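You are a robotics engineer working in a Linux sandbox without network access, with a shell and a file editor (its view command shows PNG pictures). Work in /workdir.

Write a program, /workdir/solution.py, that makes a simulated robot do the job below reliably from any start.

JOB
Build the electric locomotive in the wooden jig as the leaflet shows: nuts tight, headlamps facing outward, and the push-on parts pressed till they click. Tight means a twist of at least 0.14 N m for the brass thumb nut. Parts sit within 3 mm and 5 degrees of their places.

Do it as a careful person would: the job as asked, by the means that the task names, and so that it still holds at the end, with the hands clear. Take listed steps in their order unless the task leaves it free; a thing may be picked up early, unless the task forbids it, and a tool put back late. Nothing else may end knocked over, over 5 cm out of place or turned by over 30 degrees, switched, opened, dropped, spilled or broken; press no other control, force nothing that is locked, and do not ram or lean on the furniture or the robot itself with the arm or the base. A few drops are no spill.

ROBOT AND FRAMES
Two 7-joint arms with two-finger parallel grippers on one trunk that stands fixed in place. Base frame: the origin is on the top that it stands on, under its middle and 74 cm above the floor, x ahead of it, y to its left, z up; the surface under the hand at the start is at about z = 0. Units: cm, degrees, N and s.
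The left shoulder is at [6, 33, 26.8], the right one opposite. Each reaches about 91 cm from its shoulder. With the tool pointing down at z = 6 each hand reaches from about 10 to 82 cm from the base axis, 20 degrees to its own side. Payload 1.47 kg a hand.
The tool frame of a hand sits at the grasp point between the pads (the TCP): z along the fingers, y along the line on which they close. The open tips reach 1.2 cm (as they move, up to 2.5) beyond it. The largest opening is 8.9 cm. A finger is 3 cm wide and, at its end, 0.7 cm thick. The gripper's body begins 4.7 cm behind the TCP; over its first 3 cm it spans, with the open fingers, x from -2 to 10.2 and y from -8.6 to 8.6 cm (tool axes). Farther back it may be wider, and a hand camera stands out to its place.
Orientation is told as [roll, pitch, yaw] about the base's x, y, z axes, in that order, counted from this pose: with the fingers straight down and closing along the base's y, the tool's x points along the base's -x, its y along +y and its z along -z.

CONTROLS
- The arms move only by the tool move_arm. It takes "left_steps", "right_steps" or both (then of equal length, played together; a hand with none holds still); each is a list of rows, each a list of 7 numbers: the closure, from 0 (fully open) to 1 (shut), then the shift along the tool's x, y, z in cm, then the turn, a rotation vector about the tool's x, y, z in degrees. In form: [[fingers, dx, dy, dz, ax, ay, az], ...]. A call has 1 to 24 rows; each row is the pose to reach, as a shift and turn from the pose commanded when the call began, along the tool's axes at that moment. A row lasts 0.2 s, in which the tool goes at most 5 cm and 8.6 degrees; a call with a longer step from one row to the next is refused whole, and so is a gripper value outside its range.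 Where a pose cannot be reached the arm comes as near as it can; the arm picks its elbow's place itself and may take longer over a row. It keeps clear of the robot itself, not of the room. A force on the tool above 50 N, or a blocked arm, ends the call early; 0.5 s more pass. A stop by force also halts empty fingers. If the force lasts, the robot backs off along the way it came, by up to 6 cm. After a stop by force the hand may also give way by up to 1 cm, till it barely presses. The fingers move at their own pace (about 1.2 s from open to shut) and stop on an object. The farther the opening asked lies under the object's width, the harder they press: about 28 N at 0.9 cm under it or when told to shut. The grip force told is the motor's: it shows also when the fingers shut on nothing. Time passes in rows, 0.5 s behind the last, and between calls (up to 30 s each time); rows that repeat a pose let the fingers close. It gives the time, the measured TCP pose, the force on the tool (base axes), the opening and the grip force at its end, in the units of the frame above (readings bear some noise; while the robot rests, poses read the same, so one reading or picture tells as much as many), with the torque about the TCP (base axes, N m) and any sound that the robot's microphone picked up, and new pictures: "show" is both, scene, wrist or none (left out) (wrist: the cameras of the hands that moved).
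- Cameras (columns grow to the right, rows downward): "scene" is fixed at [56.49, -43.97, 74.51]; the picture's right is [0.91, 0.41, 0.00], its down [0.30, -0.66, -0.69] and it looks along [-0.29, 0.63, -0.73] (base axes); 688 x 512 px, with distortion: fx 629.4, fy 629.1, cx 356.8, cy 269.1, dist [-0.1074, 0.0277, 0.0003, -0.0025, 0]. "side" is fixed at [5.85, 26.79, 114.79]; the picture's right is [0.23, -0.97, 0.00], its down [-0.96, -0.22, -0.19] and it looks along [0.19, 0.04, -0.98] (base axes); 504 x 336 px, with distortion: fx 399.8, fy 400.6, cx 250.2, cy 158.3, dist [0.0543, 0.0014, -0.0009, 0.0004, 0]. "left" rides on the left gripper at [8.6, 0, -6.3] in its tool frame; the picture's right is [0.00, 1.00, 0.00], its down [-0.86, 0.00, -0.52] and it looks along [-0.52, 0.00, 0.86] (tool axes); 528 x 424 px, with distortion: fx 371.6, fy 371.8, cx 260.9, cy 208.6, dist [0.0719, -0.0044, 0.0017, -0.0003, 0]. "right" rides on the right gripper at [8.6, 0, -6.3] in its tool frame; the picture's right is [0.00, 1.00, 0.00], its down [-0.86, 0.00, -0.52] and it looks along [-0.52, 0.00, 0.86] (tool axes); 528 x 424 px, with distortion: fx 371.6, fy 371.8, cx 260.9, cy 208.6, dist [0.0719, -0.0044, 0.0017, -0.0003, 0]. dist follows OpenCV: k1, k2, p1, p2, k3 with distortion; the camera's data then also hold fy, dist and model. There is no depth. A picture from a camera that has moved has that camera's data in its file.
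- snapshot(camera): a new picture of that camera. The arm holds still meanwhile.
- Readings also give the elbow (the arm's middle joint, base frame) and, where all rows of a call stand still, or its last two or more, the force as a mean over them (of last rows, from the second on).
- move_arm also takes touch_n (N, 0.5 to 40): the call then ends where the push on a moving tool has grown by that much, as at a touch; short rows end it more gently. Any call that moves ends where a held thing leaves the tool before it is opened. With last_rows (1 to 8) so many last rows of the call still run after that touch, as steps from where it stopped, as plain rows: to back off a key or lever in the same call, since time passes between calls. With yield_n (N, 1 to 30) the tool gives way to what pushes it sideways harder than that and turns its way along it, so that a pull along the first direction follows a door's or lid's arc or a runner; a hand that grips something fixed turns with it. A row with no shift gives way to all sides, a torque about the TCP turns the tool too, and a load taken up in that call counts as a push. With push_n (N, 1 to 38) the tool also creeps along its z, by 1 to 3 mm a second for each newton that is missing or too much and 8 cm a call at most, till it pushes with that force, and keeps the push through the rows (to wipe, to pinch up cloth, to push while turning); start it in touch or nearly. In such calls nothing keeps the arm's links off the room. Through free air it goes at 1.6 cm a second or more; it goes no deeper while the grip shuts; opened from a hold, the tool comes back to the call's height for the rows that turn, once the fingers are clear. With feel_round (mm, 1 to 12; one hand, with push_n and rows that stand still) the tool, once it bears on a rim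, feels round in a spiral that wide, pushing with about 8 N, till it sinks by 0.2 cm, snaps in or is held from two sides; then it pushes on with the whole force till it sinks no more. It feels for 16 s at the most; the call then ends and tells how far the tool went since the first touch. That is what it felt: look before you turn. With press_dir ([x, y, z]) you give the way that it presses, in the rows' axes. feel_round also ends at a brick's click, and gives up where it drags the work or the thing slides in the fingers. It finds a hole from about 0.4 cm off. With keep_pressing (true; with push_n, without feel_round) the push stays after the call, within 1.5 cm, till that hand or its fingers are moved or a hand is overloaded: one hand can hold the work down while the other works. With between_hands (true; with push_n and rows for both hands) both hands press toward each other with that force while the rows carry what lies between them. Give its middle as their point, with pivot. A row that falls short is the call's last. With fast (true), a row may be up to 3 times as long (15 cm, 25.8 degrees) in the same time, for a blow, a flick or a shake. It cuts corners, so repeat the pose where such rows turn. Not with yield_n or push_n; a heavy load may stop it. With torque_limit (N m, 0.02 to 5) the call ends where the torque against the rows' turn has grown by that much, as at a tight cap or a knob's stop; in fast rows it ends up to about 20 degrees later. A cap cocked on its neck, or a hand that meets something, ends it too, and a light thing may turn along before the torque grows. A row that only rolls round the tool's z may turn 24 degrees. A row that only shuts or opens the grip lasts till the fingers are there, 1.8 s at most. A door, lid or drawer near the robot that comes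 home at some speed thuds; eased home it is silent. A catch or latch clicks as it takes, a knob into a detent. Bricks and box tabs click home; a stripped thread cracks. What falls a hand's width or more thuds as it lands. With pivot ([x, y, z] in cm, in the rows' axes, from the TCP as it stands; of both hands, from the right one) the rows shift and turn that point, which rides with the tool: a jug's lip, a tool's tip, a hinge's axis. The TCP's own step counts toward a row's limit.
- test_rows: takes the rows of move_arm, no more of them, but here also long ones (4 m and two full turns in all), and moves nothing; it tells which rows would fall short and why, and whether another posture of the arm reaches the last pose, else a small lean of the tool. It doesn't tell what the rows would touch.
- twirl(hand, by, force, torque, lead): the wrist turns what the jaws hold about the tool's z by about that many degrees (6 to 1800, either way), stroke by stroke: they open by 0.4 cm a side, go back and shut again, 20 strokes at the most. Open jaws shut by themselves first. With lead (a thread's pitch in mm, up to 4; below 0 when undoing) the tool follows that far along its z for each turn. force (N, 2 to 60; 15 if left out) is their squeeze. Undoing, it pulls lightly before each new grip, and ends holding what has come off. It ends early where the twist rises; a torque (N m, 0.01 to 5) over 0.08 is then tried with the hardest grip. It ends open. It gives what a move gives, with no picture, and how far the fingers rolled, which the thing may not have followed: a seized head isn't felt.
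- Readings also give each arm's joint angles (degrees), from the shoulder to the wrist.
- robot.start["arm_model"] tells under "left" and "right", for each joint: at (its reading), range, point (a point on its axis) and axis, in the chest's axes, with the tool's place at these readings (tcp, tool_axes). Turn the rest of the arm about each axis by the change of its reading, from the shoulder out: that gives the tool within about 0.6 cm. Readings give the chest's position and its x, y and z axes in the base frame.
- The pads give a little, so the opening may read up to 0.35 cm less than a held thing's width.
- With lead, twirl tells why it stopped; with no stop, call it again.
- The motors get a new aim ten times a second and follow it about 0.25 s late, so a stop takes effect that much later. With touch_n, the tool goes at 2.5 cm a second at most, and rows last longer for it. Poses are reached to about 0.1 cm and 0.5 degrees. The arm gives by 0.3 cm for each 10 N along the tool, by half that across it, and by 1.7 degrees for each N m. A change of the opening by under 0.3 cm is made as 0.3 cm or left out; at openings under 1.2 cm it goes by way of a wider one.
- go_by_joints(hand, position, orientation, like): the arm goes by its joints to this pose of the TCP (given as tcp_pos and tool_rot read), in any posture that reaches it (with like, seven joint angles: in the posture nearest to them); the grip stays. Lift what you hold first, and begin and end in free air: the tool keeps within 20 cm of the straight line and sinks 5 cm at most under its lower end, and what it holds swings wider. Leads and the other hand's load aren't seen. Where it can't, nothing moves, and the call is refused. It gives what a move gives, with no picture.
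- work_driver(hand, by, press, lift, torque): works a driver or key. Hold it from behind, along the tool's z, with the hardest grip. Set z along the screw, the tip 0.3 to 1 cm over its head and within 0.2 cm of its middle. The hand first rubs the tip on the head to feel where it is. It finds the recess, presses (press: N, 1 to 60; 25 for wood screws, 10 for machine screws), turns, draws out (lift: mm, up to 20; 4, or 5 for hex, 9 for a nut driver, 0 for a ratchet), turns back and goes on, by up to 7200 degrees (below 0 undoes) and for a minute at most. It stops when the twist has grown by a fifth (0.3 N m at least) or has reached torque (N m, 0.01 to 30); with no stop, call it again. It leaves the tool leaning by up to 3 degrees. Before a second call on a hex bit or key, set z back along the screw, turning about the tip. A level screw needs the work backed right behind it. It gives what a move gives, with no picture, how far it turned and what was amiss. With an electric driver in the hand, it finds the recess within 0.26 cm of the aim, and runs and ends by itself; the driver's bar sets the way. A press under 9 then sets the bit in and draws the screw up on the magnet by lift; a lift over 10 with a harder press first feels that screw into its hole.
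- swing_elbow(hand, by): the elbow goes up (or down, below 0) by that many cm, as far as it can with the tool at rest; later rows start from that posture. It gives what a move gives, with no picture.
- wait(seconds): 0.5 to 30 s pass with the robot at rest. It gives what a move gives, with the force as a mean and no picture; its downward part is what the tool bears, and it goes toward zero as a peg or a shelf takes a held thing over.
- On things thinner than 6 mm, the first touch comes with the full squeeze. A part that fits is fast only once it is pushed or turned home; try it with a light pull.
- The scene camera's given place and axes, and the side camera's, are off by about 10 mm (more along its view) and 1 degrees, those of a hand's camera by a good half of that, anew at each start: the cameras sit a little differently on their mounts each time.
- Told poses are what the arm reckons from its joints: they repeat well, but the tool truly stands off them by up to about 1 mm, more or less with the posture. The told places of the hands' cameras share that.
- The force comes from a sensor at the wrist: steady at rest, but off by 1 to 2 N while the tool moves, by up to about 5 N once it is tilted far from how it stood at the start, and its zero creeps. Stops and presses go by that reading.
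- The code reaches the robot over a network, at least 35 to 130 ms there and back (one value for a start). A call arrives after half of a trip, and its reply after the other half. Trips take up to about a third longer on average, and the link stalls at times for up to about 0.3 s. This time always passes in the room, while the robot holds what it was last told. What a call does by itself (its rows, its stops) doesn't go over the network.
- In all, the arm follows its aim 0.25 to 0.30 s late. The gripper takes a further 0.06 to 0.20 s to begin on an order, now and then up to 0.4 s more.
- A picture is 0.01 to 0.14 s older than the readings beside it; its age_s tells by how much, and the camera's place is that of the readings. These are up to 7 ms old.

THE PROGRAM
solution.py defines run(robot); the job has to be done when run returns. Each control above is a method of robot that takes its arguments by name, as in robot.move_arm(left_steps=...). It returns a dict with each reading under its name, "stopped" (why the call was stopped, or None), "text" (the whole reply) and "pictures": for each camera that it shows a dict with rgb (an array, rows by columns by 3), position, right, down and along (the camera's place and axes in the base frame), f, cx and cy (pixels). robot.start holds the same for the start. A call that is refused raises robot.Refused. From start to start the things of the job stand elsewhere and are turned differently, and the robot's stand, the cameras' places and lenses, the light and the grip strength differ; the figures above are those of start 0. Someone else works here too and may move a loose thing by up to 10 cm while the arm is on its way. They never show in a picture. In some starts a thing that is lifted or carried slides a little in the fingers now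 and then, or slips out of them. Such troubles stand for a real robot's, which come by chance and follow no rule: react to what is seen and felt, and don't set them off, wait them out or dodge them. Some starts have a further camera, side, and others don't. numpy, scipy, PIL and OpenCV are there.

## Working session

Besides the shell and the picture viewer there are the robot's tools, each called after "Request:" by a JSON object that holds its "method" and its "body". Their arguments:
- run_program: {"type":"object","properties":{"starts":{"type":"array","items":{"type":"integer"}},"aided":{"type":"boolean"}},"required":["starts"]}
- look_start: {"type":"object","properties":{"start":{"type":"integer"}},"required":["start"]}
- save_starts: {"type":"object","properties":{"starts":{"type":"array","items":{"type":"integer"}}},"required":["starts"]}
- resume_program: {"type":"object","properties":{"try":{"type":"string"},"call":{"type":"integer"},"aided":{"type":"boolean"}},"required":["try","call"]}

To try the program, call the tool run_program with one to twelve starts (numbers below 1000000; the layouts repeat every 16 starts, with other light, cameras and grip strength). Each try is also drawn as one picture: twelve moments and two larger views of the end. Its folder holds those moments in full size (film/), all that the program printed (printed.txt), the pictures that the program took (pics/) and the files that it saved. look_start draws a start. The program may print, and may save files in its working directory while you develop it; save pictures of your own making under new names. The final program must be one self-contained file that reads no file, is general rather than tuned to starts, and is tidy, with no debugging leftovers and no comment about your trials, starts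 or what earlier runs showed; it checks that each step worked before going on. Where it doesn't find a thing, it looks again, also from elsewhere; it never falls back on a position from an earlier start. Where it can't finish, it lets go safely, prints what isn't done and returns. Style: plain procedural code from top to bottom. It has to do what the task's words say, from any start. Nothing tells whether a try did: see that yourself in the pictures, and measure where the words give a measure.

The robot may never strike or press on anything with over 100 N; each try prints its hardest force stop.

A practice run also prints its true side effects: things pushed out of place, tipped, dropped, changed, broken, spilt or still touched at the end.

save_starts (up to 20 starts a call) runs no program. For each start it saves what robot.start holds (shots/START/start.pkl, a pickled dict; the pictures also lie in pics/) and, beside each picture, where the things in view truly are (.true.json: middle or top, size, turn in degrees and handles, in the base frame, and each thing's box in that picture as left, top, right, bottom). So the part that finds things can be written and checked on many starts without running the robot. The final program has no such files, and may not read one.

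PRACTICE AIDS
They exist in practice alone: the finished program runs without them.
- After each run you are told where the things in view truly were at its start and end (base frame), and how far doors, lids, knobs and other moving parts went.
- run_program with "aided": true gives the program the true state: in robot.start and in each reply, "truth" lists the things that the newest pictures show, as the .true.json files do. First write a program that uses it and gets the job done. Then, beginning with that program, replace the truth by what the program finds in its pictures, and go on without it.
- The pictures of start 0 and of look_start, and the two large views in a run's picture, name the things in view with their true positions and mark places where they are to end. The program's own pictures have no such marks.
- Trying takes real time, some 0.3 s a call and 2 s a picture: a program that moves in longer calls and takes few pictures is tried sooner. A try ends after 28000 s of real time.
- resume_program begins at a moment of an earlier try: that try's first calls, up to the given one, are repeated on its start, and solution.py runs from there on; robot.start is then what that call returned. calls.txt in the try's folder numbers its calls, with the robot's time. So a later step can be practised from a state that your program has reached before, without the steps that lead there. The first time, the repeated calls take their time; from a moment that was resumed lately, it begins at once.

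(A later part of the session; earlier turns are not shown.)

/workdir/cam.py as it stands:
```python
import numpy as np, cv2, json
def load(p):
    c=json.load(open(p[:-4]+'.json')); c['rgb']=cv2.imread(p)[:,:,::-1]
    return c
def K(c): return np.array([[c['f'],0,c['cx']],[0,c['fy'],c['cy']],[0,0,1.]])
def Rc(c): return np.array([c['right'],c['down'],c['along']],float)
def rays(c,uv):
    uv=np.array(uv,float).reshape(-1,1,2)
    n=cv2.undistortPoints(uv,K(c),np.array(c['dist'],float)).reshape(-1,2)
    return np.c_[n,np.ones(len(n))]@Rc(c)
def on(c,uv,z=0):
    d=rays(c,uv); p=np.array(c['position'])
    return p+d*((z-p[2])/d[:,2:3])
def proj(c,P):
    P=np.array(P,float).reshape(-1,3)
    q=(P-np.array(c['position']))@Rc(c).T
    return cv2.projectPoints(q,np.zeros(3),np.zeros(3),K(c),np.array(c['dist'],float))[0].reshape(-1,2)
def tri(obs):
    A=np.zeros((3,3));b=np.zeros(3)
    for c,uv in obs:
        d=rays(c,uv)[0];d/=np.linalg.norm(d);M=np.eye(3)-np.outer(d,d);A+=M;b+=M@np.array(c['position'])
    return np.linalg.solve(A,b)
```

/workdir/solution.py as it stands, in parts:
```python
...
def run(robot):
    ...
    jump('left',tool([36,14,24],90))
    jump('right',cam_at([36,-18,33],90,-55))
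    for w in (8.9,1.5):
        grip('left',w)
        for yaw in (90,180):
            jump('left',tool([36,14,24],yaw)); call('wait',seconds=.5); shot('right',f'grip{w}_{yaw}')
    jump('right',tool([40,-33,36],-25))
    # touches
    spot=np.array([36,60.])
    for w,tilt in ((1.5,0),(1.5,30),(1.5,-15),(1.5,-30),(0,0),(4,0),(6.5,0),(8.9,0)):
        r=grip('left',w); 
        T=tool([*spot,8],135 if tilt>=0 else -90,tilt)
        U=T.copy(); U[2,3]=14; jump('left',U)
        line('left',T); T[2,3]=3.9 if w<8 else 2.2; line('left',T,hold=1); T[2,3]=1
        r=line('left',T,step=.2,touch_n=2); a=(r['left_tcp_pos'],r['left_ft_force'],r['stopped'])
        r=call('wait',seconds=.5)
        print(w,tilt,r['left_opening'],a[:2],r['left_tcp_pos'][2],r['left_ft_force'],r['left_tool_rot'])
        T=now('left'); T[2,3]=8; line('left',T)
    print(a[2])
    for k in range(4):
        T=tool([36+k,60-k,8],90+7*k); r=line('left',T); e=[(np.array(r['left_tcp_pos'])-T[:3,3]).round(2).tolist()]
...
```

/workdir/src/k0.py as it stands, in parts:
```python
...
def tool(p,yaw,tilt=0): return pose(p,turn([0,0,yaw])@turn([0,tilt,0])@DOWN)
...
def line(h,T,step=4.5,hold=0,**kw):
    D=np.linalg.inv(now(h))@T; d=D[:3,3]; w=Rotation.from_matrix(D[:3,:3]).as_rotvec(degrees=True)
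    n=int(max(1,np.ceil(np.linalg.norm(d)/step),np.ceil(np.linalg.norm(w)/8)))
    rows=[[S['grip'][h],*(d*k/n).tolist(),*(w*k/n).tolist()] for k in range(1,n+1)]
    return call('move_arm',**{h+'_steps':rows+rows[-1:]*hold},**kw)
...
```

```bash
cd /workdir; grep -v "^right_\|^chest\|torque\|elbow\|gripper_force\|mean force" runs/008_start5/log.txt | tail -62 | cut -c1-260
```

```text
left joints allow a turn about the tool's z of: [90.0, -270.0]
== move_arm 2.65s {'touch_n': 2}
time_s: 39.6
left_tcp_pos: [36.06, 60.06, 2.53]
left_tool_rot: [0.0, 0.1, 135.0]
left_ft_force: [0.2, 0.2, 0.2]
left_opening: 1.47
left_joint angles: [-38.3, 11.1, -3.5, 142.8, 1.7, 26.2, -88.3]
left joints allow a turn about the tool's z of: [90.0, -310.0]
stopped in row 9 (left hand): the force on the tool changed by as much as was asked; the commanded pose now lies on the row's line, as far along as the tool got
== wait 0.66s {'seconds': 0.5}
time_s: 40.7
left_tcp_pos: [36.05, 60.05, 2.53]
left_tool_rot: [0.0, 0.1, 135.0]
left_ft_force: [0.2, 0.4, 0.0]
left_opening: 1.44
left_joint angles: [-38.3, 11.1, -3.5, 142.8, 1.7, 26.1, -88.3]
== move_arm 0.98s {}
time_s: 41.7
left_tcp_pos: [36.01, 59.95, 7.98]
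left_tool_rot: [0.0, 0.1, 135.0]
left_ft_force: [-0.4, 0.3, -0.5]
left_opening: 1.47
left_joint angles: [-37.9, 2.2, -4.1, 141.9, 0.4, 35.8, -87.3]
left joints allow a turn about the tool's z of: [80.0, -260.0]
== move_arm 0.74s {}
time_s: 42.5
left_tcp_pos: [36.03, 59.99, 8.02]
left_tool_rot: [0.0, 0.1, 135.0]
left_ft_force: [-0.1, 0.3, -0.4]
left_opening: 1.47
left_joint angles: [-37.9, 2.2, -4.1, 141.8, 0.4, 35.9, -87.4]
left joints allow a turn about the tool's z of: [80.0, -260.0]
== go_by_joints 2.19s {'hand': 'left', 'position': [36.0, 60.0, 14.0], 'orientation': [0.0, 30.000000000000018, 135.0], 'like': [-55.892756005406085, -0.7095936699549982, -0.014918210851500342, 135.59546528347914, 35.81438144282112, 57.03422104733765, -123.978
time_s: 44.0
left_tcp_pos: [36.02, 59.99, 14.03]
left_tool_rot: [-0.2, 29.8, 135.0]
left_ft_force: [0.5, 0.2, 0.1]
left_opening: 1.47
left_joint angles: [-45.2, -1.0, -10.5, 135.9, 35.6, 56.6, -123.6]
== move_arm 1.01s {}
time_s: 45.1
left_tcp_pos: [35.98, 59.89, 11.32]
left_tool_rot: [0.2, 30.2, 135.3]
left_ft_force: [0.8, 0.2, -0.2]
left_opening: 1.47
left_joint angles: [-45.0, 2.6, -10.5, 136.7, 38.4, 53.8, -127.1]
left joints allow a turn about the tool's z of: [40.0, -300.0]
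the left wrist leant on something, up to 31 N
stops so far: 1
stopped in row 2 (left hand): the arm was blocked; the commanded pose is now the measured one
== move_arm 1.13s {}
time_s: 46.2
left_tcp_pos: [36.04, 59.83, 7.21]
left_tool_rot: [0.5, 29.9, 134.9]
left_ft_force: [0.6, 0.2, 0.1]
left_opening: 1.47
left_joint angles: [-44.6, 8.6, -9.9, 137.0, 42.5, 49.3, -132.2]
left joints allow a turn about the tool's z of: [40.0, -310.0]
the left wrist leant on something, up to 50 N
stops so far: 2
stopped in row 3 (left hand): the arm was blocked; the commanded pose is now the measured one
```

```bash
cd /workdir; sed -i 's/135 if tilt>=0 else -90,tilt/-90 if tilt>=0 else 90,tilt/; s/((1.5,0),(1.5,30),(1.5,-15)/((1.5,0),(1.5,30),(1.5,45),(1.5,55),(1.5,62),(1.5,-15)/; s/spot=np.array(\[36,60.\])/spot=np.array([42,63.])/; s/U\[2,3\]=14/U[2,3]=16/' solution.py
```

```text
(no output)
```

Request:
{"method": "run_program", "body": {"starts": [5]}}

```text
start 5: the program crashed; ended at 36 s after 24 calls; force stops 2, the hardest at 50 N; side effects: none; picture: runs/009_start5/film.png
truly, at the start (base frame, cm): cast chassis block middle [40.4, 29.5, 2.8], turned -83.0 degrees; red driving wheelset middle [36.8, 16.0, 1.4], turned -66.0 degrees; red driving wheelset middle [17.3, 35.4, 1.4], turned -125.0 degrees; twin-worm motor middle [19.1, -0.5, 1.0], turned 112.0 degrees; black footplate middle [40.4, -5.3, 1.1], turned -85.0 degrees; round ballast disc middle [51.4, 45.0, 0.7], turned 52.0 degrees; round ballast disc middle [5.6, 43.8, 0.7], turned 169.0 degrees; locomotive cab middle [38.0, -37.3, 2.6], turned 159.0 degrees; red bonnet middle [15.8, -23.9, 2.0], turned 21.0 degrees; red bonnet middle [31.2, -9.5, 2.0], turned -39.0 degrees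; hook coupling middle [29.6, 28.7, 0.8], turned -61.0 degrees; hook coupling middle [25.4, 39.2, 0.8], turned -132.0 degrees; brass thumb nut middle [26.7, 34.0, 0.6], turned -10.0 degrees; brass thumb nut middle [32.3, 49.1, 0.6], turned -79.0 degrees; green decoder board middle [20.0, 41.9, 0.9], turned -9.0 degrees; small loudspeaker middle [17.9, 9.9, 0.7], turned -154.0 degrees
truly, at the end (base frame, cm): cast chassis block middle [40.4, 29.5, 2.8], turned -83.0 degrees; red driving wheelset middle [36.8, 16.0, 1.4], turned -66.0 degrees; red driving wheelset middle [17.3, 35.4, 1.4], turned -125.0 degrees; twin-worm motor middle [19.1, -0.5, 1.0], turned 112.0 degrees; black footplate middle [40.4, -5.3, 1.1], turned -85.0 degrees; round ballast disc middle [51.4, 45.0, 0.7], turned 52.0 degrees; round ballast disc middle [5.6, 43.8, 0.7], turned 169.0 degrees; locomotive cab middle [38.0, -37.3, 2.6], turned 159.0 degrees; red bonnet middle [15.8, -23.9, 2.0], turned 21.0 degrees; red bonnet middle [31.2, -9.5, 2.0], turned -39.0 degrees; hook coupling middle [29.6, 28.7, 0.8], turned -61.0 degrees; hook coupling middle [25.4, 39.2, 0.8], turned -132.0 degrees; brass thumb nut middle [26.7, 34.0, 0.6], turned -10.0 degrees; brass thumb nut middle [32.3, 49.1, 0.6], turned -79.0 degrees; green decoder board middle [20.0, 41.9, 0.9], turned -9.0 degrees; small loudspeaker middle [17.9, 9.9, 0.7], turned -154.0 degrees
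Traceback (most recent call last):
  File "solution.py", line 86, in run
    r=line('left',T,step=.2,touch_n=2); a=(r['left_tcp_pos'],r['left_ft_force'],r['stopped'])
  File "solution.py", line 59, in line
    return call('move_arm',**{h+'_steps':rows+rows[-1:]*hold},**kw)
  File "solution.py", line 45, in call
    t=time.time(); r=getattr(S['robot'],name)(**kw)
                     ~~~~~~~~~~~~~~~~~~~~~~~~^^^^^^
Refused: the rows must be a list of 1 to 24 entries
```

```bash
cd /workdir; ls runs/009_start5/pics | grep png | tr '\n' ' '; cat > t.py <<'E'
import glob, numpy as np, cv2
from cam import *
exec(open('src/k0.py').read())
fs=sorted(glob.glob('runs/009_start5/pics/*_right.png'))[1:]
out=[]
for f,yaw in zip(fs,(90,180,90,180)):
    c=load(f); T=tool([36,14,24],yaw)
    # rectify onto the tool's x-z or y-z plane
    k=22; a=np.arange(-14,14,1/k); z=np.arange(-26,4,1/k); A,Z=np.meshgrid(a,z)
    P=np.stack([A*0,A,Z],-1) if yaw==90 else np.stack([A,A*0,Z],-1)
    uv=proj(c,P.reshape(-1,3)@T[:3,:3].T+T[:3,3]).reshape(*A.shape,2).astype(np.float32)
    im=cv2.remap(c['rgb'][:,:,::-1].copy(),uv[...,0],uv[...,1],cv2.INTER_CUBIC)
    im=(255*(im/255.)**.6).astype(np.uint8)
    for v in range(-14,14,2):
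        cv2.line(im,(int((v+14)*k),0),(int((v+14)*k),660),(255,120,0),1); cv2.putText(im,str(v),(int((v+14)*k),655),0,.4,(0,0,255))
    for v in range(-26,4,2):
        cv2.line(im,(0,int((v+26)*k)),(616,int((v+26)*k)),(255,120,0),1); cv2.putText(im,str(v),(0,int((v+26)*k)),0,.4,(0,0,255))
    out.append(im)
cv2.imwrite('v/a.png',np.vstack([np.hstack(out[:2]),np.hstack(out[2:])]))
E
python3 t.py
```

```text
000_left.png 000_right.png 000_scene.png 000_side.png 009_right.png 013_right.png 018_right.png 021_right.png 
```

View /workdir/v/a.png

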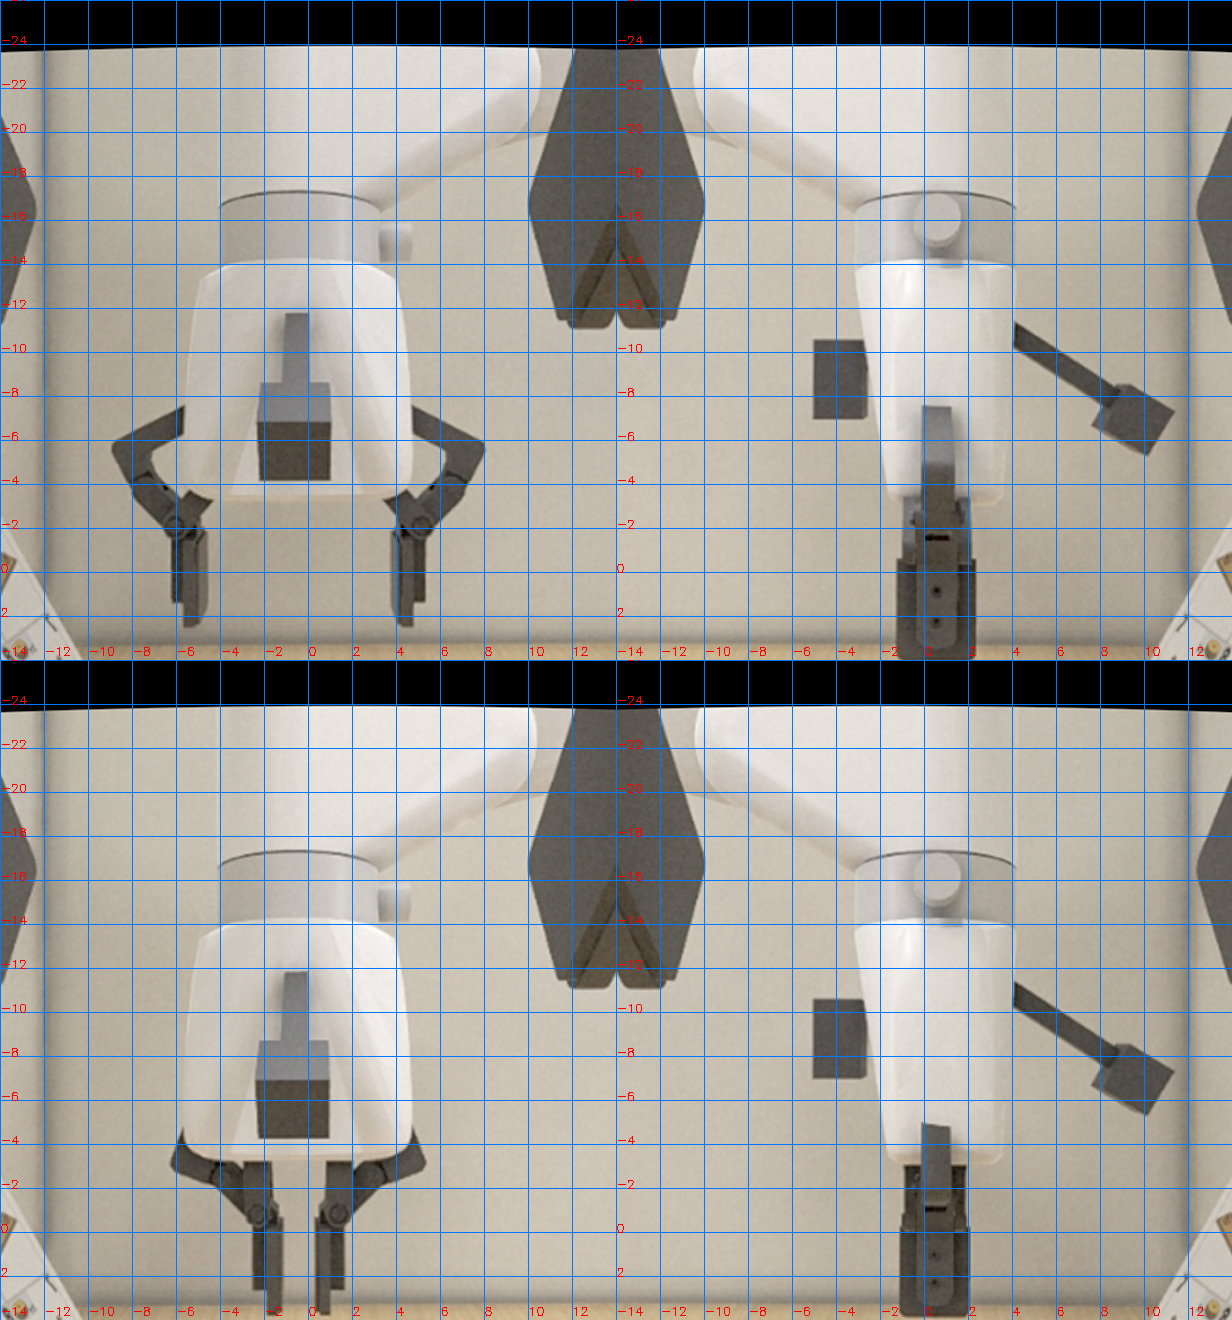

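```bash
cd /workdir
cat > t.py <<'E'
import pickle, numpy as np, cv2
from cam import *
L=pickle.load(open('runs/004_start5/log.pkl','rb'))
def rect(i,c0,yaw,z,ex,ey,k,side=None):
    h,n,r=L[i]; c=r['pictures'][h]
    a=np.arange(-ex,ex,1/k); b=np.arange(ey,-ey,-1/k); A,B=np.meshgrid(a,b); t=np.radians(yaw)
    R=np.array([[np.cos(t),-np.sin(t),0],[np.sin(t),np.cos(t),0],[0,0,1]])
    P=np.stack([A,B,A*0+z],-1).reshape(-1,3)@R.T+[*c0,0]
    uv=proj(c,P).reshape(*A.shape,2).astype(np.float32)
    im=cv2.remap(c['rgb'][:,:,::-1].copy(),uv[...,0],uv[...,1],cv2.INTER_CUBIC)
    im=(255*(im/255.)**.65).astype(np.uint8); g=im.copy()
    for v in range(-int(ex),int(ex)+1):
        cv2.line(g,(int((v+ex)*k),0),(int((v+ex)*k),9999),(255,120,0),1); cv2.putText(im,str(v),(int((v+ex)*k),12),0,.4,(0,0,255))
    for v in range(-int(ey),int(ey)+1):
        cv2.line(g,(0,int((ey-v)*k)),(9999,int((ey-v)*k)),(255,120,0),1); cv2.putText(im,str(v),(0,int((ey-v)*k)),0,.4,(0,0,255))
    return cv2.addWeighted(im,.7,g,.3,0)
if __name__=='__main__':
  cv2.imwrite('v/a.png',np.vstack([rect(0,[40.4,29.5],-83,3,12.5,2.5,60),rect(2,[40.4,29.5],-83,3,12.5,3,60),rect(33,[40.4,-5.3],-85,1.4,12.5,4,60),rect(35,[40.4,-5.3],-85,1.4,12.5,4.5,60),rect(8,[25.3,8.6],-86,1.2,12.5,5,60)]))
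E
python3 t.py; cp t.py rect.py
```

```text
(no output)
```

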